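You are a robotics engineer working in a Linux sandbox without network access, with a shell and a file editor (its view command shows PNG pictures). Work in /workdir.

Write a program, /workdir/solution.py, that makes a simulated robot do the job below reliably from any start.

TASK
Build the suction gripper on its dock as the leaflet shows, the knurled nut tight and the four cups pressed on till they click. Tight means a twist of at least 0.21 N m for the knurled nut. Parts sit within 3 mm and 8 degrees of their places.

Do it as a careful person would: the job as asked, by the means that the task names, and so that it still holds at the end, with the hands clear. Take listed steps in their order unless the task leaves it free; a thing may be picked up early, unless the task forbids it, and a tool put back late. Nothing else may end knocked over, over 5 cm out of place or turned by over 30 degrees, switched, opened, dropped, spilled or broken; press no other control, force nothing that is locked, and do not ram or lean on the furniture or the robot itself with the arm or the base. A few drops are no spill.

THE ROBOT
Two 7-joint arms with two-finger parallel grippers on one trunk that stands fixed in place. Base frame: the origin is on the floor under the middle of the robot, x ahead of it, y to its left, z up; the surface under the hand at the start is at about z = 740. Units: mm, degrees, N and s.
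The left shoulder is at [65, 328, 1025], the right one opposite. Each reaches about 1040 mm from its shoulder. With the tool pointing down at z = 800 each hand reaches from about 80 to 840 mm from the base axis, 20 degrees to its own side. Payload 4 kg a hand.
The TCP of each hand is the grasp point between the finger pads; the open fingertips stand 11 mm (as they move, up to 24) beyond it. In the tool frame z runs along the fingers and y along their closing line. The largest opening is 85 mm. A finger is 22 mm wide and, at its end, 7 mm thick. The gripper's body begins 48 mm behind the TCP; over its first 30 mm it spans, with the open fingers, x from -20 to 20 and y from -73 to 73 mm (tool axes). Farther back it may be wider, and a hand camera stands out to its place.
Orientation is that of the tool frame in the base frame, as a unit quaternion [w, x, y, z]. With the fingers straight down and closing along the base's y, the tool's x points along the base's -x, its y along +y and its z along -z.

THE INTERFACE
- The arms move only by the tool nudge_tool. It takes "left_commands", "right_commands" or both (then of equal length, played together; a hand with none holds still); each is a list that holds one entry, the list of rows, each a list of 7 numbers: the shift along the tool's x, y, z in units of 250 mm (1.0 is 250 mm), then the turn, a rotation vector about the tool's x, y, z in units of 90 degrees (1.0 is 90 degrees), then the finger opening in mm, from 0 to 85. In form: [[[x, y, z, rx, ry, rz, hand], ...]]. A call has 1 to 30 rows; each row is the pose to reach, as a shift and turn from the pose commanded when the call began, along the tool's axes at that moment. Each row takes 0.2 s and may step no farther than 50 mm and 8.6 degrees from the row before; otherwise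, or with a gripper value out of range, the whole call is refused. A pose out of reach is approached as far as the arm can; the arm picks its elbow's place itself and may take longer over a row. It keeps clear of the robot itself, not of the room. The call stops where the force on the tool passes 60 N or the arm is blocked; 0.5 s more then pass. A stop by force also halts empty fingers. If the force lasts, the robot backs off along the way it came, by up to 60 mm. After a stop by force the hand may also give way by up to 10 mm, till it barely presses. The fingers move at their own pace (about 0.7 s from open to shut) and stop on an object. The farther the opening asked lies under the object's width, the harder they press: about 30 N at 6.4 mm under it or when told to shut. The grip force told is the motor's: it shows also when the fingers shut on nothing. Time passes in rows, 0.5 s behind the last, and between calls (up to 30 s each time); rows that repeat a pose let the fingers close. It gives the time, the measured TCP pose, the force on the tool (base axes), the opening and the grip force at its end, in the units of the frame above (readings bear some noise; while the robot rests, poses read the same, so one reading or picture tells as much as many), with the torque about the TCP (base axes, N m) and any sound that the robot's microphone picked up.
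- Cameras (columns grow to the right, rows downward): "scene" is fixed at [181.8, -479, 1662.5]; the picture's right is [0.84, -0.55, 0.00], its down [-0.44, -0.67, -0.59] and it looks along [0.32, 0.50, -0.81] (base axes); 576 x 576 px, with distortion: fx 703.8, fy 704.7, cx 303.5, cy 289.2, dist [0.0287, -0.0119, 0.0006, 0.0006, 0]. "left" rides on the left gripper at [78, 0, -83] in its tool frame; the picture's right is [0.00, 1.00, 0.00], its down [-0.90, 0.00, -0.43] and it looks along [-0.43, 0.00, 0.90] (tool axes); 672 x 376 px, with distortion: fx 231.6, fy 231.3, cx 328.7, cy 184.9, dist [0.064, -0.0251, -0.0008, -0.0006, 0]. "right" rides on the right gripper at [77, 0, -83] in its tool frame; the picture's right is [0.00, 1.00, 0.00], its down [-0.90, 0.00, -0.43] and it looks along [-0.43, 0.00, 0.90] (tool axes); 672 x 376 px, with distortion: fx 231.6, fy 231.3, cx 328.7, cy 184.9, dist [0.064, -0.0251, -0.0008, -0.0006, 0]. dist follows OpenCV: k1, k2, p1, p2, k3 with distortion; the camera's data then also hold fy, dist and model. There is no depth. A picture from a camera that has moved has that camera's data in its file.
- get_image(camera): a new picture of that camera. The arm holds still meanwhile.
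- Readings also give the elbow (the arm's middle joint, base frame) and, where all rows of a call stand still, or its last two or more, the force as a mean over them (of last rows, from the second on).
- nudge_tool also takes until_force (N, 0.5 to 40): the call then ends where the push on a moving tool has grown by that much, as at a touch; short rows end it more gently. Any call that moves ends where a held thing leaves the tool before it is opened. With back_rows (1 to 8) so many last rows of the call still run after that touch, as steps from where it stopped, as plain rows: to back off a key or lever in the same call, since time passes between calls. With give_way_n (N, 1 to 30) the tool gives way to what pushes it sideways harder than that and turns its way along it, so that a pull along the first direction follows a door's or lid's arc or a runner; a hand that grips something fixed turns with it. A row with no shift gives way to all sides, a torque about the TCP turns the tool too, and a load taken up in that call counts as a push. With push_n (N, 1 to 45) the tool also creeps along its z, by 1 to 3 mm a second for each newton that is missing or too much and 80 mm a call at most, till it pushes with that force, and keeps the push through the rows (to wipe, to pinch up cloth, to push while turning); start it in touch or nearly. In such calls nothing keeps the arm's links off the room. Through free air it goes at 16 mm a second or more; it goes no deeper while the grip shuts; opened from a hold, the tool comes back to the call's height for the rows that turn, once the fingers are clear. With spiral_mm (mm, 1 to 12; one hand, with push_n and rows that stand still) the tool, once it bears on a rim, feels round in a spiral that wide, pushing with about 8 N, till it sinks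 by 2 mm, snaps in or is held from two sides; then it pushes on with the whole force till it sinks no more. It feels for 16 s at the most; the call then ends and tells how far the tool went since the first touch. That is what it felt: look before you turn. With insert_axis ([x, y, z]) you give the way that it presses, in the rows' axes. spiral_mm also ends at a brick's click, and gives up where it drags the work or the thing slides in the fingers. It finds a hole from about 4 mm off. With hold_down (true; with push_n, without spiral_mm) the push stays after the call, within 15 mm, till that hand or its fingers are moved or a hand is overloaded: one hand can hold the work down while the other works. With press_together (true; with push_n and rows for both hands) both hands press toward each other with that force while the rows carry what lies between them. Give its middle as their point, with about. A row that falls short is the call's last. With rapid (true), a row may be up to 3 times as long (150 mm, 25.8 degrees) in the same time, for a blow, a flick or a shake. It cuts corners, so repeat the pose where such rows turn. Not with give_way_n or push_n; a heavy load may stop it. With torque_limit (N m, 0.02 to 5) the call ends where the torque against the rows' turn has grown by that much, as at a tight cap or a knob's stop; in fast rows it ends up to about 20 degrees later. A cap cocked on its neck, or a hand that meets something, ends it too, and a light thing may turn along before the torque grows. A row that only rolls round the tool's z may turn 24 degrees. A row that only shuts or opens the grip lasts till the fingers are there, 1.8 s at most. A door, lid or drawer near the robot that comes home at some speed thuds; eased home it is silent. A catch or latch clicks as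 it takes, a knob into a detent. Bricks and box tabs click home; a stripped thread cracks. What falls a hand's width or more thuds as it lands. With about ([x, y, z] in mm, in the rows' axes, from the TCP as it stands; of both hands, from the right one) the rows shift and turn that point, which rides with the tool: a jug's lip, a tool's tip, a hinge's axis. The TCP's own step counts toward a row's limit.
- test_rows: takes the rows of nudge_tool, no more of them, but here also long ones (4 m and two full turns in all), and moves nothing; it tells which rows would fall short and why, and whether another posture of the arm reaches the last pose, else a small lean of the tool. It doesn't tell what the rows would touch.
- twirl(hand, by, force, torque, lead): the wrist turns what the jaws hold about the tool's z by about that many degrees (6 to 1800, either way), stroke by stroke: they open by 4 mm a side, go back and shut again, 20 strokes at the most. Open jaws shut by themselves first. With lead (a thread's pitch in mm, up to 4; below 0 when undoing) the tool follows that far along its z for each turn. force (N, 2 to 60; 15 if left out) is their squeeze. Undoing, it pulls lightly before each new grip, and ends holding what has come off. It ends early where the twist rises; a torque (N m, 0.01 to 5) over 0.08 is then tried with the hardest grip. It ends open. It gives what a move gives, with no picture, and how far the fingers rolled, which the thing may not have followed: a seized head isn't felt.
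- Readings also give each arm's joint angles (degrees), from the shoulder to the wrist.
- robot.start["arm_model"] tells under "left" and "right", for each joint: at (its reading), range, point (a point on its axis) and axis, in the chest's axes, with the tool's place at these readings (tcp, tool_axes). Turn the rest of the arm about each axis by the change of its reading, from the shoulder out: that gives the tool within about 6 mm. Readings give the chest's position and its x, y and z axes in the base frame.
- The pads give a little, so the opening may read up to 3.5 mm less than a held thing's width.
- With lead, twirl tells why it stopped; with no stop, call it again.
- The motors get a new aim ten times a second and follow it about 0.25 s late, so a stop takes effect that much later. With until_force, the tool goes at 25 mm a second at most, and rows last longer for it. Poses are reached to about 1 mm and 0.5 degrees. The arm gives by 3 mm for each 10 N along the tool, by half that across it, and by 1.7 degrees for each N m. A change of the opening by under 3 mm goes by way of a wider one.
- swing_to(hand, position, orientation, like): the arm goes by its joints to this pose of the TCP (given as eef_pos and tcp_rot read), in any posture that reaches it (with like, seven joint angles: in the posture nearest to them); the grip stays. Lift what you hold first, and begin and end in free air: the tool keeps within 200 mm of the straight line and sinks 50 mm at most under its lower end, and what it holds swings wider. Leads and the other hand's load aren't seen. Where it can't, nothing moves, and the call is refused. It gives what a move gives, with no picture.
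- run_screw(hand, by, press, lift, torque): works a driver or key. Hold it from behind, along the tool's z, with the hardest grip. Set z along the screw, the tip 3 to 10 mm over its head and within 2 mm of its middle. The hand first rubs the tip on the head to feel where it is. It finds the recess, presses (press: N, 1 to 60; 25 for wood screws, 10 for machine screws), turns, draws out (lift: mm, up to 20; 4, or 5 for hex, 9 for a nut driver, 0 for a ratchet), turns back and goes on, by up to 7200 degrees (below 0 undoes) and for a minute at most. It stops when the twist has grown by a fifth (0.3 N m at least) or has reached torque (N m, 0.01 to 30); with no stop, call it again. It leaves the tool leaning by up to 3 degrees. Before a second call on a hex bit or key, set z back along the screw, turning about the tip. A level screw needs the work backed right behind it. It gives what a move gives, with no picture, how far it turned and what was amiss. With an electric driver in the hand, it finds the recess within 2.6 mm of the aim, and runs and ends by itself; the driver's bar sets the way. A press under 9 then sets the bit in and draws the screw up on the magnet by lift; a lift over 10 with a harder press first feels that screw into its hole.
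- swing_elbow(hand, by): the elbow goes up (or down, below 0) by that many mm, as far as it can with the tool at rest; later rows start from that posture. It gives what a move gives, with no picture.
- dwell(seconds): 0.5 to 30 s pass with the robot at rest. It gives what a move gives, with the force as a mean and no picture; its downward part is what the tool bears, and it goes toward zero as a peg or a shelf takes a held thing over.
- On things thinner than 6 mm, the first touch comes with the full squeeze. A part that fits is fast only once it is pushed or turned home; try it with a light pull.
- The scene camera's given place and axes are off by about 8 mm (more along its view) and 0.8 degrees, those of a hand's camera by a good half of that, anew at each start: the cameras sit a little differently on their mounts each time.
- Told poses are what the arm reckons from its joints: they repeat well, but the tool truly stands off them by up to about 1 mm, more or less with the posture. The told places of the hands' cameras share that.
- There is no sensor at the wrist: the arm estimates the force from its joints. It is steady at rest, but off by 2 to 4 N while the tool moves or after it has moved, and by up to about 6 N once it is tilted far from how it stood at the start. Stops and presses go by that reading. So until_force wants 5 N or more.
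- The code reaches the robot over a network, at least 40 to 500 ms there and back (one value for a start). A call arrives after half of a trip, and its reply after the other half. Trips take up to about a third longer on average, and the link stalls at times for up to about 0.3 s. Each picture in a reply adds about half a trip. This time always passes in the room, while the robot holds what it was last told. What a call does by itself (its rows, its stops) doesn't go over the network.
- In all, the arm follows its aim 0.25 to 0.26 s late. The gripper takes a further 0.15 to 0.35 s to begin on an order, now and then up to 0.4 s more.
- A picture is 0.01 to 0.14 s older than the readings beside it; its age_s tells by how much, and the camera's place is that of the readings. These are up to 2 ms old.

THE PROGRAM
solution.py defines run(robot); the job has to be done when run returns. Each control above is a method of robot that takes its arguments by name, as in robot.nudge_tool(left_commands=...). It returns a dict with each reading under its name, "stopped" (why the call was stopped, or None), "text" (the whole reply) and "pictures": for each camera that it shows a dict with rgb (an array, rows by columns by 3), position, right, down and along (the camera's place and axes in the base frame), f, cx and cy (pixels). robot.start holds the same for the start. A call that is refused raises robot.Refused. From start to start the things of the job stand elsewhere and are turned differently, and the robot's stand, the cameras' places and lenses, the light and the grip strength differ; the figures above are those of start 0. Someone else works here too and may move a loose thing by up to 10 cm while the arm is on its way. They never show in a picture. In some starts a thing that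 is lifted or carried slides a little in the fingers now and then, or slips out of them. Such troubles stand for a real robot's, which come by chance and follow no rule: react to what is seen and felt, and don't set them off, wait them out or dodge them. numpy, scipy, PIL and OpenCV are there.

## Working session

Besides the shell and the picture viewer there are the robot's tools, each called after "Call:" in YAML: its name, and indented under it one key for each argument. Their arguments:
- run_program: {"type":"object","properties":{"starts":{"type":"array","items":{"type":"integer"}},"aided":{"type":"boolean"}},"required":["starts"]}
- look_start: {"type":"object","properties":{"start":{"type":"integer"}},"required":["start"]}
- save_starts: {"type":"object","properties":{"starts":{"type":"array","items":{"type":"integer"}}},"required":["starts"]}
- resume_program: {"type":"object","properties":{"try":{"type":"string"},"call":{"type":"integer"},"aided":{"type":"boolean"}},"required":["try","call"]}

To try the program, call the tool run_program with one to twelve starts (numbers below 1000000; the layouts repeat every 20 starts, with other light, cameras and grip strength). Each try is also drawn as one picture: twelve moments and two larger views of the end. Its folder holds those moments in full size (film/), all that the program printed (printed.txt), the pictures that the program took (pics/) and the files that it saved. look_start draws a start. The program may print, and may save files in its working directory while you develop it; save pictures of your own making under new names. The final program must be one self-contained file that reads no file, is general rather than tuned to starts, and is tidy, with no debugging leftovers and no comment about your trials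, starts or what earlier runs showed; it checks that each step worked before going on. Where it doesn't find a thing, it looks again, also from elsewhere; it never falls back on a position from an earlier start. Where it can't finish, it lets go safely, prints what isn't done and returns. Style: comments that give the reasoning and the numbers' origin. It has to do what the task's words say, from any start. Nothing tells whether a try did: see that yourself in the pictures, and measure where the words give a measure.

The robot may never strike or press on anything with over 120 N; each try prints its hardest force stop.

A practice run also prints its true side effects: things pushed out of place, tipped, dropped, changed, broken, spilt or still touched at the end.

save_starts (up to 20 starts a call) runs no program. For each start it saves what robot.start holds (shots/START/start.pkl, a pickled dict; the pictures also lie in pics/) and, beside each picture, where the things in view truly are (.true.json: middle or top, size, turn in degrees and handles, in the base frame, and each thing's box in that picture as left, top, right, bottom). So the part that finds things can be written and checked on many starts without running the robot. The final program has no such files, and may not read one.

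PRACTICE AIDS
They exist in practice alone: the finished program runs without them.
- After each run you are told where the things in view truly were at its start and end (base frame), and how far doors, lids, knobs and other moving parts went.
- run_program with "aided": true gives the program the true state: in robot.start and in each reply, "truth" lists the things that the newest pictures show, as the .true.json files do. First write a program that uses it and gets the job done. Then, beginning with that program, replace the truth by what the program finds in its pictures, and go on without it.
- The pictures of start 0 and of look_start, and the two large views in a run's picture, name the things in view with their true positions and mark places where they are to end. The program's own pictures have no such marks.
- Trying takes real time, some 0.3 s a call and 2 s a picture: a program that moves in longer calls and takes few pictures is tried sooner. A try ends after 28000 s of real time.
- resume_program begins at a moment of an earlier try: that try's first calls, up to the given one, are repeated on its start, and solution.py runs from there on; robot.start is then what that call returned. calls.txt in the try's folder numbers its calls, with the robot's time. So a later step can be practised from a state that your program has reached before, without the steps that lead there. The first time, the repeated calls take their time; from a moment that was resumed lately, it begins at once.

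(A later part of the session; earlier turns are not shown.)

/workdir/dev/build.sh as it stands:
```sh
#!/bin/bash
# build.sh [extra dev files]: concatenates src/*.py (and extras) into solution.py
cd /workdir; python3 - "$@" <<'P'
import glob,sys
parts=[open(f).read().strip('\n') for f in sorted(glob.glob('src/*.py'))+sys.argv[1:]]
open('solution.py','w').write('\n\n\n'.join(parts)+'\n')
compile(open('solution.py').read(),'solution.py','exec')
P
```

```bash
cd /workdir; dev/build.sh; md5sum solution.py; d=$(ls -d runs/031_*); grep -E "PRINT|PLAN . filter|in hand|FELT.*|now filter" $d/log.txt | awk '/filter/{f=1} /PLAN . stem .*port/{exit} f' | cut -c1-200 | head -110
```

```text
b132c753bbe496fe3838c9a315a94337  solution.py
 174.6 c54 PLAN l filter [503.3 -72.3 749. ] t0 c1.7/2.1 y-160 l0 w16 tip3.0 -> [ 425. -150.] t0 +0.0 y-120 l0 (4.8s)
 188.5 c57     now filter [500.4 -74.5 749. ] tilt 0.0 yaw 0.0 m1.25 moved 3.7 TRUE [501.0, -72.0, 749.0] tilt 0 err [-0.6 -2.5  0. ]
 188.5 c57 PLAN l filter [500.4 -74.5 749. ] t0 c1.1/1.6 y-160 l0 w16 tip3.0 -> [ 425. -150.] t0 +0.0 y-120 l0 (0.8s)
 196.5 c61     in hand 0.2 [-0.3 -0.1 -0.1  0.5 -0. ] 0.29 [-0.7 -0.2  0.2  1.  -0. ] 0.32 TRUE [501.0, -71.0, 749.0] tilt 0 err [-0.6 -2.9  0.1]
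 199.7 c63     in hand 0.4 [-0.3 -0.   0.2 -0.2 -0. ] 0.65 [-0.1 -0.  -0.  -0.  -0. ] 0.68 TRUE [425.0, -148.0, 783.0] tilt 0 err [ 1.1 -2.5  0.3]
 206.6 c67     now filter [ 425.  -149.5  749. ] tilt 0.0 yaw -120.3 m1.38 moved 0.2 TRUE [425.0, -147.0, 749.0] tilt 0 err [ 0.  -2.5  0. ]
 220.1 c71     now filter [ 425.7 -145.8  749. ] tilt 0.0 yaw -120.3 m1.54 moved 3.8 TRUE [425.0, -147.0, 749.0] tilt 0 err [0.7 1.2 0. ]
 228.5 c75     in hand 1.0 [ 0.1  0.1 -0.1 -0.4 -0. ] 0.48 [ 0.2  0.2 -0.2 -0.4 -0. ] 0.48 TRUE [556.0, -139.0, 758.0] tilt 0 err [ 0.8  1.2 -0.1]
 233.5 c77     in hand 1.0 [ 0.1  0.  -0.  -0.5 -0. ] 0.53 [ 0.  -0.   0.  -0.1 -0. ] 0.53 TRUE [425.0, 149.0, 793.0] tilt 1 err [ 0.1  1.2 -0. ]
 260.1 c88     in hand 0.5 [-0.2 -0.1  0.7  0.2 -0.2] 0.42 [-0.2 -0.1  0.7  0.2 -0.2] 0.42 TRUE [720.0, 363.0, 756.0] tilt 0 err [ 1.5 -0.5 -0.6]
 267.5 c91     in hand 0.6 [-0.1 -0.   0.1  0.   0. ] 0.46 [-0.1 -0.   0.1  0.   0. ] 0.46 TRUE [589.0, -50.0, 930.0] tilt 0 err [ 1.3 -0.8 -0.9]
 282.2 c97 PLAN r filter [ 425.7 -145.8  749. ] t0 c1.4/3.6 y0 l0 w16 tip9.0 -> port 0 +22.0 y0 l0 (1.4s)
 294.4 c101     now filter [ 425.4 -146.3  749. ] tilt 0.0 yaw -120.3 m1.19 moved 0.6 TRUE [425.0, -147.0, 749.0] tilt 0 err [0.4 0.7 0. ]
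 294.4 c101 PLAN r filter [ 425.4 -146.3  749. ] t0 c0.9/3.1 y0 l0 w16 tip9.0 -> port 0 +22.0 y0 l0 (0.3s)
 301.9 c105     in hand 0.5 [0.2 0.1 0.2 0.3 0. ] 0.53 [0.1 0.1 0.3 0.5 0. ] 0.52 TRUE [425.0, -147.0, 749.0] tilt 0 err [ 0.6  0.6 -0.2]
 308.5 c108     in hand 0.3 [-0.2 -0.   0.1  0.2 -0. ] 0.72 [-0.1 -0.   0.   0.  -0. ] 0.72 TRUE [641.0, -51.0, 881.0] tilt 1 err [-0.1  0.6  0.4]
 315.7 c113 PLAN r filter [ 480.4 -431.9  749. ] t0 c1.7/3.9 y-30 l0 w16 tip9.0 -> port 1 +22.0 y-40 l0 (0.7s)
 320.9 c115     now filter [ 480.5 -432.1  749. ] tilt 0.0 yaw 0.0 m1.43 moved 0.2 TRUE [479.0, -432.0, 749.0] tilt 0 err [ 1.5 -0.1  0. ]
 320.9 c115 PLAN r filter [ 480.5 -432.1  749. ] t0 c0.9/3.1 y-30 l0 w16 tip9.0 -> port 1 +22.0 y-40 l0 (0.3s)
 329.1 c119     in hand 0.5 [ 0.1 -0.   0.2  0.5 -0. ] 0.52 [ 0.1 -0.   0.2  0.8 -0. ] 0.53 TRUE [479.0, -432.0, 749.0] tilt 0 err [ 1.7 -0.1 -0.2]
 337.4 c122     in hand 0.2 [-0.2  0.   0.1  0.   0. ] 0.74 [-0.1  0.1  0.   0.   0. ] 0.74 TRUE [588.0, 1.0, 882.0] tilt 0 err [0.8 0.2 0.2]
 345.3 c127 PLAN r filter [ 734.5 -404.7  747.9] t90 c2.1/2.2 y0 l0 w16 tip9.0 -> [ 475. -525.] t90 +0.0 y20 l0 (1.6s)
 352.4 c129     now filter [ 734.6 -404.5  747.9] tilt 90.0 yaw 3.3 m1.42 moved 0.2 TRUE [733.0, -405.0, 748.0] tilt 90 err [ 1.6  0.5 -0.1]
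 352.4 c129 PLAN r filter [ 734.6 -404.5  747.9] t90 c1.3/1.4 y3 l0 w16 tip9.0 -> [ 475. -525.] t90 +0.0 y20 l0 (0.1s)
 360.5 c133     in hand 0.3 [-0.3 -0.1  0.1 -0.  -0. ] 0.54 [-0.4 -0.1  0.2 -0.1 -0. ] 0.52 TRUE [734.0, -406.0, 748.0] tilt 91 err [ 0.4  1.1 -0.2]
 365.4 c135     in hand 0.6 [-0.1  0.1  0.2  0.1 -0. ] 0.71 [-0.1  0.1  0.2  0.  -0. ] 0.73 TRUE [475.0, -527.0, 783.0] tilt 91 err [-0.   0.8 -1.3]
 372.2 c139     now filter [ 475.1 -525.   747.9] tilt 90.0 yaw 21.2 m1.47 moved 0.4 TRUE [474.0, -525.0, 748.0] tilt 90 err [ 1.1  0.  -0.1]
 372.2 c139 PLAN r filter [ 635.5 -460.2  747.9] t90 c2.2/2.4 y-88 l0 w16 tip9.0 -> [ 425. -150.] t90 +0.0 y-60 l0 (0.3s)
 379.1 c142     now filter [ 634.9 -462.4  747.9] tilt 90.0 yaw 89.3 m1.45 moved 2.3 TRUE [634.0, -461.0, 748.0] tilt 90 err [ 0.9 -1.4 -0.1]
 379.1 c142 PLAN r filter [ 634.9 -462.4  747.9] t90 c1.1/1.2 y-91 l0 w16 tip9.0 -> [ 425. -150.] t90 +0.0 y-60 l0 (0.1s)
 386.3 c146     in hand 0.6 [ 0.2  0.   0.1  0.1 -0. ] 0.25 [-11.   -0.    0.2  -0.   -0. ] 0.19 TRUE [634.0, -461.0, 748.0] tilt 90 err [ 0.8 -1.6 -0.2]
 391.4 c148     in hand 0.3 [-0.2 -0.   0.3  0.5 -0. ] 0.76 [-0.1 -0.   0.3  0.1 -0. ] 0.76 TRUE [424.0, -149.0, 783.0] tilt 90 err [ 1.  -0.6  0. ]
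 398.1 c152     now filter [ 424.7 -150.6  747.9] tilt 90.0 yaw 118.5 m1.41 moved 1.4 TRUE [424.0, -150.0, 748.0] tilt 90 err [ 0.7 -0.6 -0.1]
 398.1 c152 PLAN r filter [ 424.7 -150.6  747.9] t90 c6.1/7.0 y119 l-51 w16 tip6.9 -> [ 400. -100.] t0 +3.0 y120 l39 (0.3s)
 407.7 c156     now filter [ 420.5 -146.5  747.9] tilt 90.0 yaw 119.7 m1.46 moved 5.9 TRUE [424.0, -150.0, 748.0] tilt 90 err [-3.5  3.5 -0.1]
 407.7 c156 PLAN r filter [ 420.5 -146.5  747.9] t90 c5.3/6.3 y120 l-51 w16 tip6.9 -> [ 400. -100.] t0 +3.0 y120 l39 (0.0s)
 429.9 c164     now filter [ 478.7 -146.3  747.9] tilt 90.0 yaw 131.3 m1.59 moved 58.2 TRUE [479.0, -146.0, 748.0] tilt 90 err [-0.3 -0.3 -0.1]
 429.9 c164 PRINT Trying again: the filter is not in the fingers as planned.
 433.7 c166 PLAN r filter [ 478.9 -144.9  747.9] t90 c6.8/7.0 y-48 l51 w16 tip6.9 -> [ 425. -150.] t0 +3.0 y-40 l-39 (0.2s)
 440.9 c169     now filter [ 479.1 -145.7  747.9] tilt 90.0 yaw 133.4 m1.52 moved 0.8 TRUE [479.0, -146.0, 748.0] tilt 90 err [ 0.1  0.3 -0.1]
 440.9 c169 PLAN r filter [ 479.1 -145.7  747.9] t90 c6.2/6.5 y-47 l51 w16 tip6.9 -> [ 425. -150.] t0 +3.0 y-40 l-39 (0.0s)
 448.7 c173     in hand 0.7 [ 0.  -0.   0.1 -0.5 -0. ] 0.58 [ 0.  -0.1  0.1 -0.7 -0. ] 0.57 TRUE [479.0, -146.0, 748.0] tilt 90 err [ 0.1  0.3 -0.1]
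 453.3 c175     in hand 0.6 [-0.1  0.   0.1 -0.5  0. ] 0.78 [-0.   0.   0.  -0.1  0. ] 0.78 TRUE [424.0, -150.0, 787.0] tilt 0 err [ 1.1  0.3 -1.3]
 460.5 c179     now filter [ 426.4 -151.3  749. ] tilt 0.0 yaw -39.8 m1.50 moved 1.7 TRUE [424.0, -150.0, 749.0] tilt 0 err [ 2.4 -1.3  0. ]
 460.5 c179 PLAN r filter [ 426.4 -151.3  749. ] t0 c1.3/3.2 y30 l0 w16 tip9.0 -> port 2 +22.0 y30 l0 (1.2s)
 467.4 c182     now filter [ 424.4 -148.5  749. ] tilt 0.0 yaw -39.8 m1.40 moved 3.4 TRUE [424.0, -150.0, 749.0] tilt 0 err [0.4 1.5 0. ]
 467.4 c182 PLAN r filter [ 424.4 -148.5  749. ] t0 c0.9/2.8 y30 l0 w16 tip9.0 -> port 2 +22.0 y30 l0 (0.6s)
 475.3 c186     in hand 0.3 [-0.3  0.  -0.1 -0.   0. ] 0.39 [-0.5  0.   0.2 -0.1  0. ] 0.39 TRUE [425.0, -151.0, 749.0] tilt 1 err [-0.4  1.8  0.1]
 479.2 c188     in hand 0.5 [-0.1  0.   0.1 -0.  -0. ] 0.68 [-0.1  0.   0.1 -0.  -0. ] 0.68 TRUE [535.0, -50.0, 880.0] tilt 1 err [-0.4  1.   0. ]
 486.9 c193 PLAN r filter [ 474.8 -527.1  747.9] t90 c6.1/7.2 y-159 l-51 w16 tip6.9 -> [ 425. -500.] t0 +3.0 y-140 l39 (0.2s)
 495.6 c196     now filter [ 470.4 -528.4  747.9] tilt 90.0 yaw 20.0 m1.50 moved 4.6 TRUE [474.0, -525.0, 748.0] tilt 90 err [-3.6 -3.4 -0.1]
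 495.6 c196 PLAN r filter [ 470.4 -528.4  747.9] t90 c5.3/6.4 y-160 l-51 w16 tip6.9 -> [ 425. -500.] t0 +3.0 y-140 l39 (0.0s)
 502.8 c200     in hand 0.8 [ 0.2  0.   0.8 -0.3  0. ] 0.32 [ 8.1 -0.3 -0.3  0.3 -0. ] 0.42 TRUE [475.0, -526.0, 748.0] tilt 91 err [-4.4 -3.6 -0.8]
 515.9 c206     now filter [ 311.6 -423.1  747.9] tilt 90.0 yaw 79.0 m1.54 moved 435.7 TRUE [311.0, -423.0, 748.0] tilt 90 err [ 0.6 -0.1 -0.1]
 515.9 c206 PRINT Trying again: the filter slipped out of the fingers.
 521.4 c208 PLAN r filter [ 311.6 -423.1  747.9] t90 c6.1/7.0 y79 l-51 w16 tip6.9 -> [ 475. -525.] t0 +3.0 y80 l39 (0.1s)
 529.2 c210     now filter [ 310.2 -419.7  747.9] tilt 90.0 yaw 79.6 m1.44 moved 3.6 TRUE [311.0, -423.0, 748.0] tilt 90 err [-0.8  3.3 -0.1]
 529.2 c210 PLAN r filter [ 310.2 -419.7  747.9] t90 c5.3/6.2 y80 l-51 w16 tip6.9 -> [ 475. -525.] t0 +3.0 y80 l39 (0.0s)
 547.5 c218     now filter [ 337.7 -569.7  747.9] tilt 90.0 yaw 19.9 m1.48 moved 152.5 TRUE [338.0, -570.0, 748.0] tilt 90 err [-0.3  0.3 -0.1]
 547.5 c218 PRINT Trying again: the filter is not in the fingers as planned.
 553.8 c220 PLAN r filter [ 337.7 -569.7  747.9] t90 c6.1/7.1 y20 l-51 w16 tip6.9 -> [ 475. -525.] t0 +3.0 y60 l39 (0.1s)
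 560.9 c222     now filter [ 340.8 -568.2  747.9] tilt 90.0 yaw 15.8 m1.42 moved 3.4 TRUE [338.0, -570.0, 748.0] tilt 90 err [ 2.8  1.8 -0.1]
 560.9 c222 PLAN r filter [ 340.8 -568.2  747.9] t90 c5.4/6.3 y16 l-51 w16 tip6.9 -> [ 475. -525.] t0 +3.0 y60 l39 (0.0s)
 568.6 c226     in hand 0.9 [ 0.2  0.2  0.9  0.5 -0. ] 0.44 [10.9 -0.2  0.3  0.  -0. ] 0.42 TRUE [338.0, -570.0, 748.0] tilt 90 err [ 3.   1.7 -1. ]
 579.4 c231     now filter [ 521.1 -449.7  747.9] tilt 90.0 yaw 85.5 m1.50 moved 400.3 TRUE [521.0, -450.0, 748.0] tilt 90 err [ 0.1  0.3 -0.1]
 579.4 c231 PRINT Trying again: the filter slipped out of the fingers.
 703.1 c288 PLAN r filter [ 521.1 -449.7  747.9] t90 c7.2/7.4 y86 l57 w16 tip8.2 -> [ 475. -525.] t0 +0.8 y60 l-33 (0.1s)
 712.7 c291     now filter [ 519.7 -450.   747.9] tilt 90.0 yaw 85.3 m1.49 moved 1.4 TRUE [521.0, -450.0, 748.0] tilt 90 err [-1.3  0.  -0.1]
 712.7 c291 PLAN r filter [ 519.7 -450.   747.9] t90 c6.0/6.9 y-95 l-51 w16 tip6.9 -> [ 475. -525.] t0 +3.0 y-100 l39 (0.0s)
 722.6 c295     now filter [ 521.2 -453.8  747.9] tilt 90.0 yaw 84.8 m1.41 moved 4.1 TRUE [521.0, -450.0, 748.0] tilt 90 err [ 0.2 -3.8 -0.1]
 722.6 c295 PLAN r filter [ 521.2 -453.8  747.9] t90 c5.3/6.2 y-95 l-51 w16 tip6.9 -> [ 475. -525.] t0 +3.0 y-100 l39 (0.0s)
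 730.5 c299     in hand 1.1 [ 0.2 -0.1  0.4  0.5 -0. ] 0.33 [ 8.7  0.  -0.1  0.3 -0. ] 0.38 TRUE [521.0, -450.0, 748.0] tilt 90 err [ 0.1 -4.1 -0.5]
 735.5 c301     in hand 1.8 [ 0.7  0.2  0.2  0.8 -0. ] 0.57 [ 0.6  0.5 -3.2  0.1  0. ] 0.57 TRUE [475.0, -526.0, 787.0] tilt 0 err [ 0.1 -1.   2.1]
 742.8 c305     now filter [ 474.8 -527.4  749. ] tilt 0.0 yaw -100.2 m1.41 moved 1.1 TRUE [474.0, -525.0, 749.0] tilt 0 err [ 0.8 -2.4  0. ]
 742.8 c305 PLAN r filter [ 474.8 -527.4  749. ] t0 c1.3/3.3 y-30 l0 w16 tip9.0 -> port 3 +22.0 y-40 l0 (0.6s)
 747.2 c307     now filter [ 475.4 -525.9  749. ] tilt 0.0 yaw 0.0 m1.47 moved 1.6 TRUE [474.0, -525.0, 749.0] tilt 0 err [ 1.4 -0.9  0. ]
 747.2 c307 PLAN r filter [ 475.4 -525.9  749. ] t0 c0.9/3.0 y-30 l0 w16 tip9.0 -> port 3 +22.0 y-40 l0 (0.4s)
 755.0 c311     in hand 1.0 [ 0.2 -0.   0.2  0.3 -0. ] 0.53 [ 0.1 -0.   0.3  0.5 -0. ] 0.54 TRUE [474.0, -525.0, 749.0] tilt 1 err [ 1.4 -1.2 -0.2]
 762.4 c314     in hand 0.9 [-0.2  0.   0.   0.1  0. ] 0.55 [-0.1  0.  -0.1  0.   0. ] 0.55 TRUE [587.0, -102.0, 881.0] tilt 0 err [0.9 0.  0.5]
 791.2 c327     in hand 1.0 [-0.3  0.1 -0.1 -0.1  0. ] 0.44 [-0.4  0.1  0.   0.   0. ] 0.44 TRUE [476.0, 11.0, 765.0] tilt 0 err [-1.2  1.   0.1]
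 796.0 c329     in hand 1.0 [-0.1  0.  -0.   0.6 -0. ] 0.55 [ 0.   0.  -0.1  0.2 -0. ] 0.51 TRUE [641.0, -50.0, 897.0] tilt 0 err [-1.7  1.5 -0.3]
 816.7 c340     in hand 0.9 [-0.2  0.1  0.  -0.3 -0. ] 0.40 [-0.3  0.1  0.1 -0.4 -0. ] 0.39 TRUE [487.0, -239.0, 765.0] tilt 0 err [-1.1  1.6 -0. ]
 823.4 c343     in hand 0.8 [-0.  -0.  -0.   0.5  0. ] 0.52 [ 0.1 -0.  -0.   0.1  0. ] 0.50 TRUE [587.0, 1.0, 897.0] tilt 0 err [-1.3  1.  -0.3]
 844.7 c354     in hand 0.1 [-0.2  0.  -0.  -0.   0. ] 0.45 [-0.2  0.   0.   0.   0. ] 0.45 TRUE [465.0, -386.0, 765.0] tilt 0 err [-1.1  1.1  0. ]
 851.1 c357     in hand 0.3 [ 0.1 -0.   0.1  0.5  0. ] 0.52 [ 0.1 -0.   0.1  0.1 -0. ] 0.52 TRUE [535.0, -50.0, 897.0] tilt 0 err [-1.7  1.8  0.3]
 872.6 c368     in hand 0.3 [ 0.2  0.1  0.   0.1 -0. ] 0.44 [ 0.2  0.1  0.1  0.1 -0. ] 0.46 TRUE [606.0, -496.0, 765.0] tilt 0 err [-0.5  0.5 -0. ]
 879.9 c371     in hand 0.5 [ 0.1 -0.   0.1  0.7  0. ] 0.54 [ 0.1 -0.   0.1  0.2  0. ] 0.50 TRUE [587.0, -102.0, 898.0] tilt 0 err [-1.   1.3 -0. ]
 916.4 c387     in hand 1.0 [-0.5 -0.1  0.4  0.7 -0.3] 0.59 [-0.6 -0.1  0.6  0.9 -0.3] 0.58 TRUE [636.0, 102.0, 749.0] tilt 0 err [ 1.   0.5 -0.6]
 922.3 c390     in hand 1.0 [-0.  -0.   0.   0.5 -0. ] 0.74 [-0.  -0.  -0.1  0.2 -0. ] 0.73 TRUE [586.0, -49.0, 923.0] tilt 0 err [ 1.1 -0.6 -0.4]
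 929.6 c392       nudge_tool {'until_force': 8.0} [587.7 -51.3 909. ] F [-0.3  1.5 -0.4] gap 28.1 j [ 31  55 -15  45  12  81   3]  stopped in row 16 (left hand): FELT 
 953.2 c404     in hand 0.2 [-0.1 -0.1  0.1 -0.  -0. ] 0.45 [-0.3 -0.1  0.3 -0.2 -0. ] 0.45 TRUE [404.0, -11.0, 748.0] tilt 0 err [ 0.1  0.8 -0.8]
 959.0 c407     in hand 0.6 [-0.3  0.1  0.2 -0.7 -0. ] 0.63 [-0.1  0.1  0.1 -0.1 -0. ] 0.62 TRUE [588.0, -52.0, 922.0] tilt 0 err [ 0.1  1.1 -0.1]
1187.2 c425     in hand 0.3 [ 0.1 -0.2 -0.2 -0.  -0. ] 0.64 [ 0.1 -0.2 -0.2 -0.  -0. ] 0.63 
1191.7 c427     in hand 0.4 [ 0.1  0.1 -0.1 -0.2  0. ] 0.58 [ 0.1  0.1 -0.1 -0.   0. ] 0.59 
1219.0 c439     in hand 1.1 [-0.1 -0.  -0.1 -0.6  0. ] 0.42 [-0.1 -0.1 -0.1 -0.7  0. ] 0.43 TRUE [425.0, 148.0, 758.0] tilt 0 err [ 1.2  0.7 -0.2]
1223.4 c441     in hand 1.2 [-0.1  0.   0.   0.  -0. ] 0.59 [-0.1  0.  -0.   0.  -0. ] 0.59 TRUE [584.0, 3.0, 931.0] tilt 0 err [ 1.3 -0.4 -0.1]
1250.8 c453     in hand 0.2 [ 0.1 -0.  -0.2 -0.2 -0. ] 0.57 [ 0.2 -0.  -0.3 -0.2 -0. ] 0.57 TRUE [641.0, -210.0, 772.0] tilt 0 err [ 1.2  1.1 -0. ]
1255.2 c455     in hand 0.3 [ 0.1 -0.  -0.1 -0.1 -0. ] 0.58 [ 0.  -0.  -0.1 -0.   0. ] 0.58 TRUE [536.0, -52.0, 932.0] tilt 0 err [ 1.   1.3 -0.1]
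1278.2 c466     in hand 0.3 [-0.1  0.1 -0.4 -0.6 -0. ] 0.32 [ 0.   0.2 -0.6 -1.  -0. ] 0.36 TRUE [749.0, -248.0, 758.0] tilt 1 err [0.8 0.5 0.2]
1282.6 c468     in hand 3.7 [ 1.1 -0.1  1.6  0.9  0. ] 0.49 [ 0.2 -0.1  3.7  0.1 -0. ] 0.54 TRUE [588.0, -101.0, 928.0] tilt 0 err [-0.   0.6 -0.2]
1284.4 c470     in hand 0.3 [ 0.   0.  -0.2  0.3  0. ] 0.61 [ 0.1  0.  -0.2  0.1 -0. ] 0.63 TRUE [587.0, -102.0, 932.0] tilt 0 err [0.6 0.9 0. ]
1306.3 c480 PRINT The gripper is built.
```

```bash
cd /workdir; sed -n 1,30p solution.py; sed -n 704,958p solution.py
```

```text
"""Builds the suction gripper on its dock, in the leaflet's order.

Sleeve, bumper ring and manifold go over the dock's column, a filter and then a stem into each of the manifold's
four ports, the retainer over the stems, the knurled nut onto the rod till it is tight, and a cup onto each stem
till it clicks.

Only the hands' cameras are used. Each thing has a solid model; a patch of its colour suggests where it is, and the
model's edges, fitted to the picture, give its pose to about half a millimetre. Each part is looked at before it is
gripped, again in the fingers together with its seat, and once more when it has been let go. A part that lies or
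stands on its head is first stood up on a free spot. After any hitch the program looks again and goes on at the
first step that is not done.

Lengths are in mm, angles in degrees and forces in N, in the robot's base frame unless said otherwise.
"""
import contextlib
import copy
import itertools
from collections import Counter, namedtuple
from functools import cache, cached_property

import cv2
import numpy as np
from scipy import ndimage
from scipy.spatial.transform import Rotation


# ---------------------------------------------------------------- geometry

Y, Z = np.eye(3)[1:]

    def misfit(self, part):
        """By how many mm a part would stick in a platform, or have its middle beside the one that it rests on."""
        level, heights = round(part.foot - TABLE), part.skin[:, 2] - TABLE
        sunk = [-outside[heights < top].min() for top, outside in self.platforms(part.skin).items() if level < top < 30]
        return max([0, *self.platforms(part.middle[None]).get(level, ()), *sunk])

    def evidence(self, view, colour, others):
        """How much each pixel has the colour, and whether it tells: known things of that colour do not.

        If a grey part is sought or known on the board or the dock, what has sharp edges there is taken for grey.
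        """
        amount = view.colours[colour]
        tells = ~grown(view.cover([thing for thing in others if thing.colour == colour]) > 0, 1)
        if colour == "grey":
            tells &= cv2.resize(np.uint8(self.from_edge(view.ground) > 0), tuple(view.size.tolist())) > 0
        if colour == "grey" and (self.keen or any(part.perched and part.colour == "grey" for part in self.loose())):
            for fixture in (thing for thing in others if thing.kind in ("board", "dock")):
                face, marks = view.face(fixture)
                if face.any():
                    face = face & ~grown(view.cover([thing for thing in others if thing is not fixture]) > 0, 3)
                    marks = cv2.morphologyEx(marks * face, cv2.MORPH_CLOSE, disc(5)) * view.colours["plain"]
                    amount, tells = np.where(face, marks, amount), tells | face
        return amount, tells

    def outline(self, views, thing, others):
        """How well the thing's colour fills its outline and ends there: 1 at best, None if it is hidden."""
        scores, weights = [], []
        for view in views:
            corner, inside, band = stencil(view, thing)
            colour, tells = self.evidence(view, thing.colour, others)
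            tells = tells & (view.cover(others) <= max(thing.middle[2] - TABLE, 15))
            colour, tells = window(colour, corner, inside.shape[::-1]), window(tells, corner, inside.shape[::-1]) > 0
            if (inside & tells).sum() > (0.02 if thing.kind == "leaflet" else 0.35) * inside.sum():
                scores.append(colour[inside & tells].mean() - colour[band & tells].sum() / band.sum())
                weights.append((inside & tells).mean() / norm(view.eye - thing.middle) ** 2)
        return float(np.average(scores, weights=weights)) if scores else None

    def refine(self, views, thing, others, reaches=(4, 2.5, 1.5, 1), search=0):
        """Fits a thing that rests on something to the pictures. Its merit stays 0 unless they bear it out."""
        views, solid = best_views(views, thing), thing.solid
        turns = thing.lies or thing.kind not in ROUND
        rocks = thing.lies and thing.kind == "stem"

        def place(x):
            R = tipped(thing.yaw + x[2], thing.pose.tilt + x[3])
            return resting(solid, thing.middle[:2] + x[:2], R, thing.foot)

        targets = [(view, solid, place, view.cover(others)) for view in views]
        start = likeliest(targets, grid(*[np.arange(-search, search + 1, 2.0)] * 2, [0], [0])) if search else None
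        x, edges = fit_edges(targets, [5, 5, 8 if turns else 1e-3, 4 if rocks else 1e-3], reaches, start=start)
        thing = Thing(thing.kind, place(x))
        thing.filled = self.outline(views, thing, others)
        # A true thing fills 0.5 to 0.95 of its outline and shows 0.3 to 0.8 of its edges.
        if thing.filled is not None and thing.filled > 0.4 and edges > 0.15:
            # One picture tells near and low from far and high but poorly; where a part can rest decides that.
            thing.merit = max(thing.filled + edges - (thing.kind in ROUND) * max(self.misfit(thing) - 2, 0) / 10, 0.1)
        return thing

    def slide(self, view, gain, band_gain, kind, R, uv, level, reach):
        """Slides a thing's outline from the pixel uv to where it takes in most of its colour."""
        solid = SHAPES[kind]
        height = resting(solid, np.zeros(2), R, level)(solid.middle)[2]
        anchor = (R @ solid.middle) * (kind == "leaflet")
        for _ in range(1 if np.max(reach) < 25 else 2):
            at = view.on_level(uv, level if kind == "leaflet" else height) + anchor
            corner, inside, band = stencil(view, Thing(kind, resting(solid, at, R, level)))
            size = np.array(inside.shape[::-1]) + 2 * reach
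            gains = sum(cv2.matchTemplate(window(image, corner - reach, size), np.float32(mask), cv2.TM_CCORR)
                        for image, mask in ((gain, inside), (band_gain, band)))
            _, best, _, shift = cv2.minMaxLoc(gains)
            uv, reach = uv + shift - reach, np.array([12, 12])
        at = view.on_level(uv, level if kind == "leaflet" else height) + anchor
        return best, Thing(kind, resting(solid, at, R, level))

    def explain(self, views, view, patch, kinds, others, floor=0):
        """The thing that best accounts for a patch of colour in one of the views, or None.

        With a floor of 0 it rests on the table or on a low platform; otherwise at that height on the gripper.
        """
        colour, tells = self.evidence(view, LOOKS[kinds[0]].colour, others)
        tells = tells & (view.cover(others) <= floor + 25)
        gain, band_gain = (np.where(patch, 2, 1) * colour - 1) * tells, -colour * tells
        pixels = np.argwhere(patch)[:, ::-1]
        uv, reach = (pixels.min(0) + pixels.max(0)) / 2, np.ptp(pixels, axis=0) // 2 + 3
        levels = [top for top, outside in self.platforms(view.on_level(pixels, TABLE + 20)).items()
                  if floor < top < 30 and outside.min() < 5]
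        tried = []
        for kind in kinds:
            for (yaw, tilt), level in itertools.product(postures(kind), [floor] + levels * (kind in ROUND)):
                score, thing = self.slide(view, gain, band_gain, kind, tipped(yaw, tilt), uv, TABLE + level, reach)
                if level == 0 or self.platforms(thing.middle[None])[level][0] < 7:
                    tried.append((score, (kind, tilt, level), thing))
        if not tried:
            return None
        tried.sort(key=lambda entry: -entry[0])
        matches, counts = [], Counter()
        for score, posture, thing in tried:
            counts[posture] += 1
            if score > max(0.5 * tried[0][0], 0) and counts[posture] <= 2 and len(matches) < 8:
                matches.append(self.refine(views, thing, others))
        # What lies on the table below the gripper can pass for a part on top of it, but poorly.
        return best_of(thing for thing in matches if (thing.merit > 0.8 or not floor)
                       and (thing.kind == "leaflet" or self.from_edge(thing.middle) > 8))

    def patches(self, view, colour, least_area, floor):
        """The patches of a colour that no known thing accounts for, with their angle off the plumb line."""
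        amount, tells = self.evidence(view, colour, self.things)
        tells &= view.cover(self.things) <= floor + 25
        count, labels, stats, middles = cv2.connectedComponentsWithStats(np.uint8((amount > 0.5) & tells))
        for i in range(1, count):
            point = view.on_level(middles[i], TABLE + floor + 15)
            slant = np.degrees(np.arctan2(apart(point, view.eye), view.eye[2] - point[2]))
            least_pixels = least_area / view.pixel_size(point) ** 2
            if stats[i, 4] > least_pixels and slant < 58 and (
                    self.platforms(point[None])[floor][0] < 15 if floor else self.from_edge(point) > 0):
                patch = labels == i
                cut = (grown(patch, 3) & view.hidden).any() or not view.holds(np.argwhere(patch)[:, ::-1], 1).all()
                yield slant + 30 * cut, view, patch, least_pixels

    def discover(self, views, kinds, least_area, floor=0):
        """Adds the things of these kinds (all of one colour) that the views show and that are not known yet."""
        colour = LOOKS[kinds[0]].colour
        patches = [patch for view in views for patch in self.patches(view, colour, least_area, floor)]
        for _, view, patch, least_pixels in sorted(patches, key=lambda entry: entry[0]):
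            # Things that touch make one patch; what is left of it is explained in turn.
            for _ in range(4):
                patch = patch & self.evidence(view, colour, self.things)[1]
                if patch.sum() < least_pixels or not cv2.erode(np.uint8(patch), np.ones((3, 3), np.uint8)).any():
                    break
                thing = self.explain(views, view, patch, kinds, self.things, floor)
                if not thing:
                    break
                self.things.append(thing)
        for kind in kinds:
            while self.missing(kind) < 0:
                rivals = [thing for thing in self.others(*self.mounted.values(), *self.doubted) if thing.kind == kind]
                self.replace(min(rivals, key=lambda thing: thing.merit), None)

    def missing(self, kind):
        return LOOKS[kind].count - sum(thing.kind == kind for thing in self.others(*self.doubted))

    def discover_missing(self, views, groups=PARTS):
        for (kinds, least_area), floor in itertools.product(groups, sorted({self.deck(), 0}, reverse=True)):
            if any(self.missing(kind) for kind in kinds):
                self.discover(views, kinds, least_area, floor)
                if kinds == ("leaflet",):
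                    self.fence_off_leaflet()

    def confirm(self, views, kinds, least_area):
        """Finds a large thing afresh in the last view, which has it whole, and keeps what fits all views best."""
        old = self.one(kinds[0])
        self.replace(old, None)
        self.discover(views[-1:], kinds, least_area)
        new = self.one(kinds[0])
        fits = [self.refine(views, thing, self.others(new), search=search)
                for thing in (old, new) if thing for search in (0, 24)]
        self.replace(new, best_of(fits) or old)

    def refit_all(self, views):
        """Fits all things anew, also reaching out for edges farther off: the leaflet has a frame printed on it."""
        self.inland = self.table
        for thing in self.things:
            fits = [self.refine(views, thing, self.others(thing), (*wide, 4, 2.5, 1.5, 1)) for wide in ((), (10, 7))]
            self.replace(thing, best_of(fits) or thing)
        self.fence_off_leaflet()

    def update(self, view, part=None):
        """Brings the loose parts up to date with a close picture; the one it was taken of is judged afresh."""
        unseen = []
        for thing in sorted(self.loose(), key=lambda thing: thing is part):
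            others = self.others(thing)
            if apart(thing.middle, view.eye) > 1.1 * (view.eye[2] - TABLE) + 60 or not best_views([view], thing):
                continue
            fitted = self.refine([view], thing, others, (6, 4, 2.5, 1.5, 1))
            if thing is part and fitted.filled is not None:
                floor = self.deck() if thing.foot > TABLE + 30 else 0
                amount, tells = self.evidence(view, thing.colour, others)
                patch = (amount > 0.5) & tells & grown(view.paint(thing.hulls), 12) & (view.cover(others) <= floor + 25)
                fresh = self.explain([view], view, patch, (thing.kind,), others, floor) if patch.sum() > 20 else None
                self.replace(thing, best_of([fitted, fresh]))
            elif fitted.merit > max(0.85, thing.merit - 0.15):
                self.replace(thing, fitted)
            elif fitted.filled is not None and fitted.filled < 0.15:
                self.replace(thing, None)
                unseen.append(thing)
        self.discover_missing([view])
        # A side glance can miss a part, so it is kept in mind as an obstacle unless it has turned up elsewhere.
        for thing in unseen:
            if thing is not part and self.missing(thing.kind) > (part is not None and part.kind == thing.kind):
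                self.things.append(thing)

    def refit_gripper(self, view, step, in_front):
        """Fits the dock with all that is on it to a close picture. Returns the step's seat as seen there."""
        dock, spot = self.one("dock"), self.seat(step._replace(seat=step.entry)).p

        def dock_at(x):
            # It may also seem to lean a little about the spot that matters, if the camera is a little off.
            return Pose(spot + x[:3], turn_by((x[5], x[6], x[3]))) * dock.pose.shifted(-spot)

        def target(thing, place):
            return view, thing.solid, place, view.cover(self.others(thing) + in_front)

        targets = {None: target(dock, dock_at)}
        for done, thing in self.mounted.items():
            targets[done] = target(thing, lambda x, done=done: seat_of(done, dock_at(x), self.twist + x[4]))
        start = np.zeros(7)
        if len(self.mounted) < 3:
            start = likeliest(targets.values(), grid(*[np.arange(-6, 6.1, 1.0)] * 2, *[[0]] * 5))
        elif step.kind in ("filter", "stem", "retainer"):
            # The manifold can turn by up to 6 degrees on the dock's square.
            shifts, twists = np.arange(-2, 3), np.arange(-6, 7)
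            start = likeliest(targets.values(), grid(shifts, shifts, [0], [0], twists, [0], [0]))
        x, support = fit_edges(targets.values(), [1.5, 1.5, 0.7, 0.5, 2, 0.2, 0.2], (3, 2, 1.5, 1, 1), start=start)
        if support < 0.2:
            return None
        self.twist += x[4]
        self.replace(dock, Thing("dock", Pose(dock.pose.p + [x[0], x[1], 0], turn(Z, dock.yaw + x[3]))))
        for done in self.mounted:
            self.mount(done)
        seat = seat_of(step, dock_at(x), self.twist)
        # The manifold and the stems have play of their own, up to 0.8 mm.
        host = STEPS[2] if step.kind in ("filter", "stem") else STEPS[7 + step.port] if step.kind == "cup" else None
        if host:
            _, solid, _, cover = targets[host]
            pose = seat_of(host, dock_at(x), self.twist)
            off, _ = fit_edges([(view, solid, lambda x: pose.shifted([x[0], x[1], 0]), cover)], [0.4, 0.4], (2, 1.5, 1))
            seat = seat.shifted([off[0], off[1], 0])
        return seat

    def height_over_seat(self, view, step):
        """How far over its seat a close picture shows the step's part, upright; None if it doesn't."""
        seat = self.refit_gripper(view, step, [Thing(step.kind, self.seat(step))] * (step.kind != "filter"))
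        seat = seat or self.seat(step)
        if step.kind in ("filter", "stem"):
            # A filter that is home lies 10 mm deep: bronze fills about a third of the port's mouth and there is
            # none round it. A stem that is home hides it.
            rim = seat.shifted((step.entry - step.seat) * Z)
            mouth, near = (view.paint([rim(hull) for hull in Lathe([(0, radius), (height, radius)]).hulls()]) > 0
                           for radius, height in ((10.6, 0.1), (18, 16)))
            bronze, tells = self.evidence(view, "bronze", self.loose())
            inside, outside = (bronze[where].sum() / max(mouth.sum(), 1)
                               for where in (mouth, near & tells & ~grown(mouth, 1)))
            if step.kind == "filter" or inside > 0.1:
                return 0.0 if step.kind == "filter" and inside > 0.1 and outside < 0.1 else None
        targets = [(view, SHAPES[step.kind], seat.shifted, view.cover(self.others(self.mounted.get(step))))]
        start = likeliest(targets, grid([-1, 0, 1], [-1, 0, 1], np.arange(-2, 68 if step.port is None else 14, 2)))
        off, support = fit_edges(targets, [0.7, 0.7, 1], start=start)
        filled = self.outline([view], Thing(step.kind, seat.shifted(off)), self.others(self.mounted.get(step)))
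        if step.kind == "cup" and filled is not None and filled < 0.3:
            return None
        return float(off[2]) if support > 0.25 else None


def best_of(things):
    return max((thing for thing in things if thing and thing.merit), key=lambda thing: thing.merit, default=None)
```

```bash
cd /workdir; sed -n 1050,1072p solution.py; sed -n 1195,1222p solution.py; sed -n 1660,1764p solution.py; sed -n 396,484p solution.py; ls src; grep -n "def sight\|def update\|def picks" src/*.py
```

```text
class Trouble(Exception):
    """Something that the program has no answer to."""


def pointing(yaw, lean=0.0):
    """Tool axes with the fingers down and the camera's side towards the heading yaw.

    A lean above 0 swings the hand's body away from that side, so that the camera rises.
    """
    return turn(Z, yaw) @ turn(Y, -lean) @ np.diag([1.0, -1.0, -1.0])


def yaw_and_lean(hand):
    return heading(hand.R[:, 1]) + 90, float(np.degrees(np.arcsin(hand.R[2, 0])))


def overhead(point, height, yaw=0.0, lean=25.4):
    """The hand's pose with its camera over the point, this high over the table; at 25.4 it looks straight down."""
    R = pointing(yaw, lean)
    return Pose(at_height(point, TABLE + height) - R @ CAMERA.p, R)


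class Arm:
            self.pose = self.measured()

    def picture(self):
        return self.robot.get_image(camera=self.side)["pictures"][self.side]

    def view(self, picture):
        """A picture also tells where the hand is, more finely than the readings do."""
        hand = told_pose(picture) * self.told_camera.inverse()
        return View(picture, hand, self.opening, self.camera, self.tint)

    def look(self):
        view = self.view(self.picture())
        self.offset, self.pose = self.offset + view.hand.p - self.measured().p, view.hand
        return view

    def sweep(self, poses):
        """Views from these poses. Their readings' mean also gives the camera's told place in the hand."""
        pictures, mounts = [], []
        for pose in poses:
            self.swing(pose)
            pictures.append(self.picture())
            mounts.append(self.measured().inverse() * told_pose(pictures[-1]))
        self.camera = self.told_camera = Pose(np.mean([mount.p for mount in mounts], 0),
                                              Rotation.from_matrix([mount.R for mount in mounts]).mean().as_matrix())
        return [self.view(picture) for picture in pictures]


# ---------------------------------------------------------------- room for the hand
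            arm.barred.append(goal)
        if stopped:
            raise Hitch(f"the {arm.side} arm stopped on its way: {stopped}")
        if goal.p[2] > TABLE + 80:
            arm.raise_elbow()

    def clear_pose(self, arm, hand, gap):
        """The pose, raised if need be till the hand is well clear of everything."""
        return hand.shifted(max(Terrain(self.room.things).rise(self.body(arm, hand, gap), 9) + 12, 0) * Z)

    # ------------------------------------------------------------ taking stock

    def survey(self):
        """Looks the table over, finds how each camera truly sits, and finds the things."""
        room, views = self.room, {}
        for arm in self.arms:
            arm.swing(arm.park)
        for arm in self.arms:
            views[arm] = arm.sweep([overhead((x, arm.sign * y), 380) for x, y in SURVEY])
            arm.swing(arm.park)
            arm.tint, arm.camera = table_tint(views[arm]), camera_from_pads(views[arm], arm.camera)
            for view in views[arm]:
                view.adjust(arm.camera, arm.tint)
        everything = sum(views.values(), [])
        room.map_table(everything)
        for kinds, least_area in FIXTURES:
            room.discover_missing(everything, [(kinds, least_area)])
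            if kinds[0] == "dock":
                self.search(kinds[:1], groups=FIXTURES[2:])
            if kinds[0] != "leaflet" and room.one(kinds[0]):
                arm, view = self.view_of(room.one(kinds[0]).middle, 380)
                views[arm].append(view)
                everything.append(view)
                room.confirm(everything, kinds, least_area)
        if not room.one("dock"):
            raise Trouble("the dock is nowhere to be seen")
        for arm in self.arms:
            arm.camera = camera_from_things(views[arm], arm.camera, room)
            for view in views[arm]:
                view.adjust(arm.camera, arm.tint)
        room.refit_all(everything)
        room.discover_missing(everything)
        for part in room.loose():
            if part.merit < 0.9 and part in room.things:
                self.look_over(part.middle, part)
        self.search(ZONES)

    def view_of(self, point, height, level=0):
        """The arm that gets there best, and its picture of a place from this height over a level."""
        options = []
        for arm, yaw, (lean, back) in itertools.product(
                self.arms, (0, -30, 30, -60, 60), ((25.4, 0.25), (25.4, 0.05), (25.4, 0.5), (25.4, 0.7), (0, -0.2))):
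            # The camera stands back by a share of its height, so that the fingers hide nothing near the place.
            hand = overhead(at_height(point, 0) - back * height * towards(yaw), level + height, yaw, lean)
            if arm.reaches(hand):
                options.append((apart(arm.pose.p, hand.p) / 600 + abs(yaw) / 100 + abs(back - 0.25) * 3
                                + max(12 - arm.joints(hand)[1], 0) / 8, arm, hand))
        if not options:
            raise Hitch("a place to be looked at is out of reach")
        _, arm, hand = min(options, key=lambda option: option[0])
        self.go(arm, self.clear_pose(arm, hand, 85), 85)
        return arm, arm.look()

    def view_of_gripper(self, point):
        """A picture of a place on the gripper. From 190 mm over its highest part, all four ports are in sight."""
        return self.view_of(point, 190, max([120] + [part.top - TABLE for part in self.room.mounted.values()]))[1]

    def look_over(self, point, part=None):
        self.room.update(self.view_of(point, 300)[1], part)

    def search(self, kinds, first=(), groups=None):
        """Looks from place after place till all things of these kinds are accounted for.

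        A deep shadow on the board or the dock can pass for a grey part, so these two are gone over last.
        """
        room = self.room
        places = [*first] + [(x, y * way) for x, way in ((540, 1), (330, -1), (750, 1)) for y in range(-480, 721, 240)]
        last = [thing.middle + y * Y for thing in map(room.one, ("board", "dock")) if thing for y in (100, -100)]
        for i, point in enumerate(places + last):
            if not any(room.missing(kind) for kind in kinds):
                break
            room.keen = i >= len(places)
            with contextlib.suppress(Hitch):
                if groups:
                    room.discover_missing([self.view_of(point, 380)[1]], groups)
                else:
                    self.look_over(point)
            room.keen = False
        # If no others have turned up, the things in doubt are the parts after all.
        for thing in list(room.doubted):
            if thing.kind in kinds and room.missing(thing.kind):
                room.doubted.remove(thing)

    # ------------------------------------------------------------ taking a part and putting it down

    def sight(self, pick):
        """Looks at a part from over the place where it is to be gripped."""
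        arm, hand = pick.arm, pick.hand.shifted(pick.way_out)
        wide = Terrain(self.room.things).rise(hand_points(hand, 85, pick.hold.opening), 9) < -10
        self.go(arm, hand, 85 if wide else pick.hold.opening)
        missing = self.room.missing(pick.part.kind)
        self.room.update(arm.look(), pick.part)
        if self.room.missing(pick.part.kind) > missing:
            self.look_over(pick.part.middle)


# ---------------------------------------------------------------- fitting edges


def drawn_edges(view, solid, pose, cover):
    """Visible edge points of a solid (in its own frame), with their pixels and normals there."""
    step = max(0.8, 1.5 * view.pixel_size(pose(solid.middle)), solid.span / 110)
    points, tangents = solid.visible_edges(pose.local(view.eye), step)
    uv = view.project(pose(points))
    along = view.project(pose(points + 0.2 * tangents)) - uv
    keep = view.holds(uv, 4) & (view.camera.local(pose(points))[:, 2] > 20)
    keep &= np.linalg.norm(along, axis=1) > 0.03 / step
    column, row = np.round(uv[keep]).astype(int).T
    keep[keep] = cover[row, column] < np.clip(pose(points[keep])[:, 2] - TABLE + 2, 1, 255)
    return points[keep], uv[keep], unit(along[keep] @ [[0, 1], [-1, 0]])


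def nearest_edges(view, uv, normals, reach):
    """For each point the likeliest edge along its normal: how far off in pixels, and how clear."""
    t = np.arange(-np.ceil(reach) - 1, np.ceil(reach) + 1.1, 0.5)
    profile = sample(view.smooth, uv[:, None] + t[:, None] * normals[:, None])
    slope = np.linalg.norm(profile[:, 2:] - profile[:, :-2], axis=2)
    before, here, after = slope[:, :-2], slope[:, 1:-1], slope[:, 2:]
    clear = here ** 2 / (here ** 2 + EDGE_SLOPE ** 2) * ((here >= before) & (here > after))
    best = np.argmax(clear * np.exp(-0.5 * (1.5 * t[2:-2] / reach) ** 2), 1)
    pick = np.arange(len(uv)), best
    bend = np.minimum(before[pick] - 2 * here[pick] + after[pick], -1e-3)
    return t[2:-2][best] + np.clip(0.25 * (before[pick] - after[pick]) / bend, -0.3, 0.3), clear[pick]


def likeliest(targets, candidates, typical=None):
    """Of the candidates for x (see fit_edges), the one that lays the drawn edges on the steepest slopes."""
    scores = np.zeros(len(candidates))
    for view, solid, place, cover in targets:
        points, _, normals = drawn_edges(view, solid, place(0 * candidates[0] if typical is None else typical), cover)
        if len(points):
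            uv = np.array([view.project(place(x)(points)) for x in candidates])
            one_side, other_side = (sample(view.smooth, uv + way * normals) for way in (1.3, -1.3))
            slopes = np.linalg.norm(one_side - other_side, axis=2)
            scores += np.sum(slopes ** 2 / (slopes ** 2 + (2 * EDGE_SLOPE) ** 2), 1)
    return candidates[np.argmax(scores)]


def grid(*axes):
    return np.array(list(itertools.product(*axes)), float)


def fit_edges(targets, spread, reaches=(3, 2, 1.5, 1), mount=None, start=None):
    """Fits the edges of solids to those in the pictures, searching so many pixels round by round.

    A target is (view, solid, place, cover): place(x) is the solid's pose, cover what may hide it.
    mount(x), if given, is the camera's pose in the hand. x is expected within spread of start, or of 0.
    Returns x and the share of the drawn edges that the pictures bear out.
    """
    spread = np.asarray(spread, float)
    x = start = np.zeros(len(spread)) if start is None else start

    def camera(view, x):
        return view.hand * mount(x) if mount else view.camera

    def misses(x):
        return np.concatenate([np.sum((view.pixels(camera(view, x).local(place(x)(points))) - goal) * normals, 1)
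                               for view, place, points, goal, normals, _ in marks])

    for reach in reaches:
        marks = []
        for view, solid, place, cover in targets:
            view.camera = camera(view, x)
            points, uv, normals = drawn_edges(view, solid, place(x), cover)
            if len(points) >= 8:
                off, clear = nearest_edges(view, uv, normals, reach)
                marks.append((view, place, points, uv + off[:, None] * normals, normals, clear))
        if not marks:
            return x, 0.0
        clear, miss = np.concatenate([mark[-1] for mark in marks]), misses(x)
        slopes = np.stack([misses(x + step) - miss for step in np.diag(spread / 100)], 1) * 100 / spread
        for _ in range(6):
            weight = clear / (1 + (miss / (0.35 * reach)) ** 2)
            step = np.linalg.solve((slopes.T * weight) @ slopes + np.diag(1 / spread ** 2),
                                   (slopes.T * weight) @ miss + (x - start) / spread ** 2)
            x, miss = x - step, miss - slopes @ step
    return x, float(np.mean(clear * (np.abs(miss) < 0.8)))


# ---------------------------------------------------------------- the things, measured in close pictures

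TABLE = 740.0
PORTS = [52.0 * towards(a) for a in (0, 90, 180, 270)]

00_head.py
10_geometry.py
15_hand.py
20_view.py
25_parts.py
30_finding.py
40_arm.py
50_planning.py
60_job.py
src/30_finding.py:297:    def update(self, view, part=None):
src/50_planning.py:173:    def picks(self, part, terrain, leans, turn_to=None):
src/60_job.py:160:    def sight(self, pick):
```

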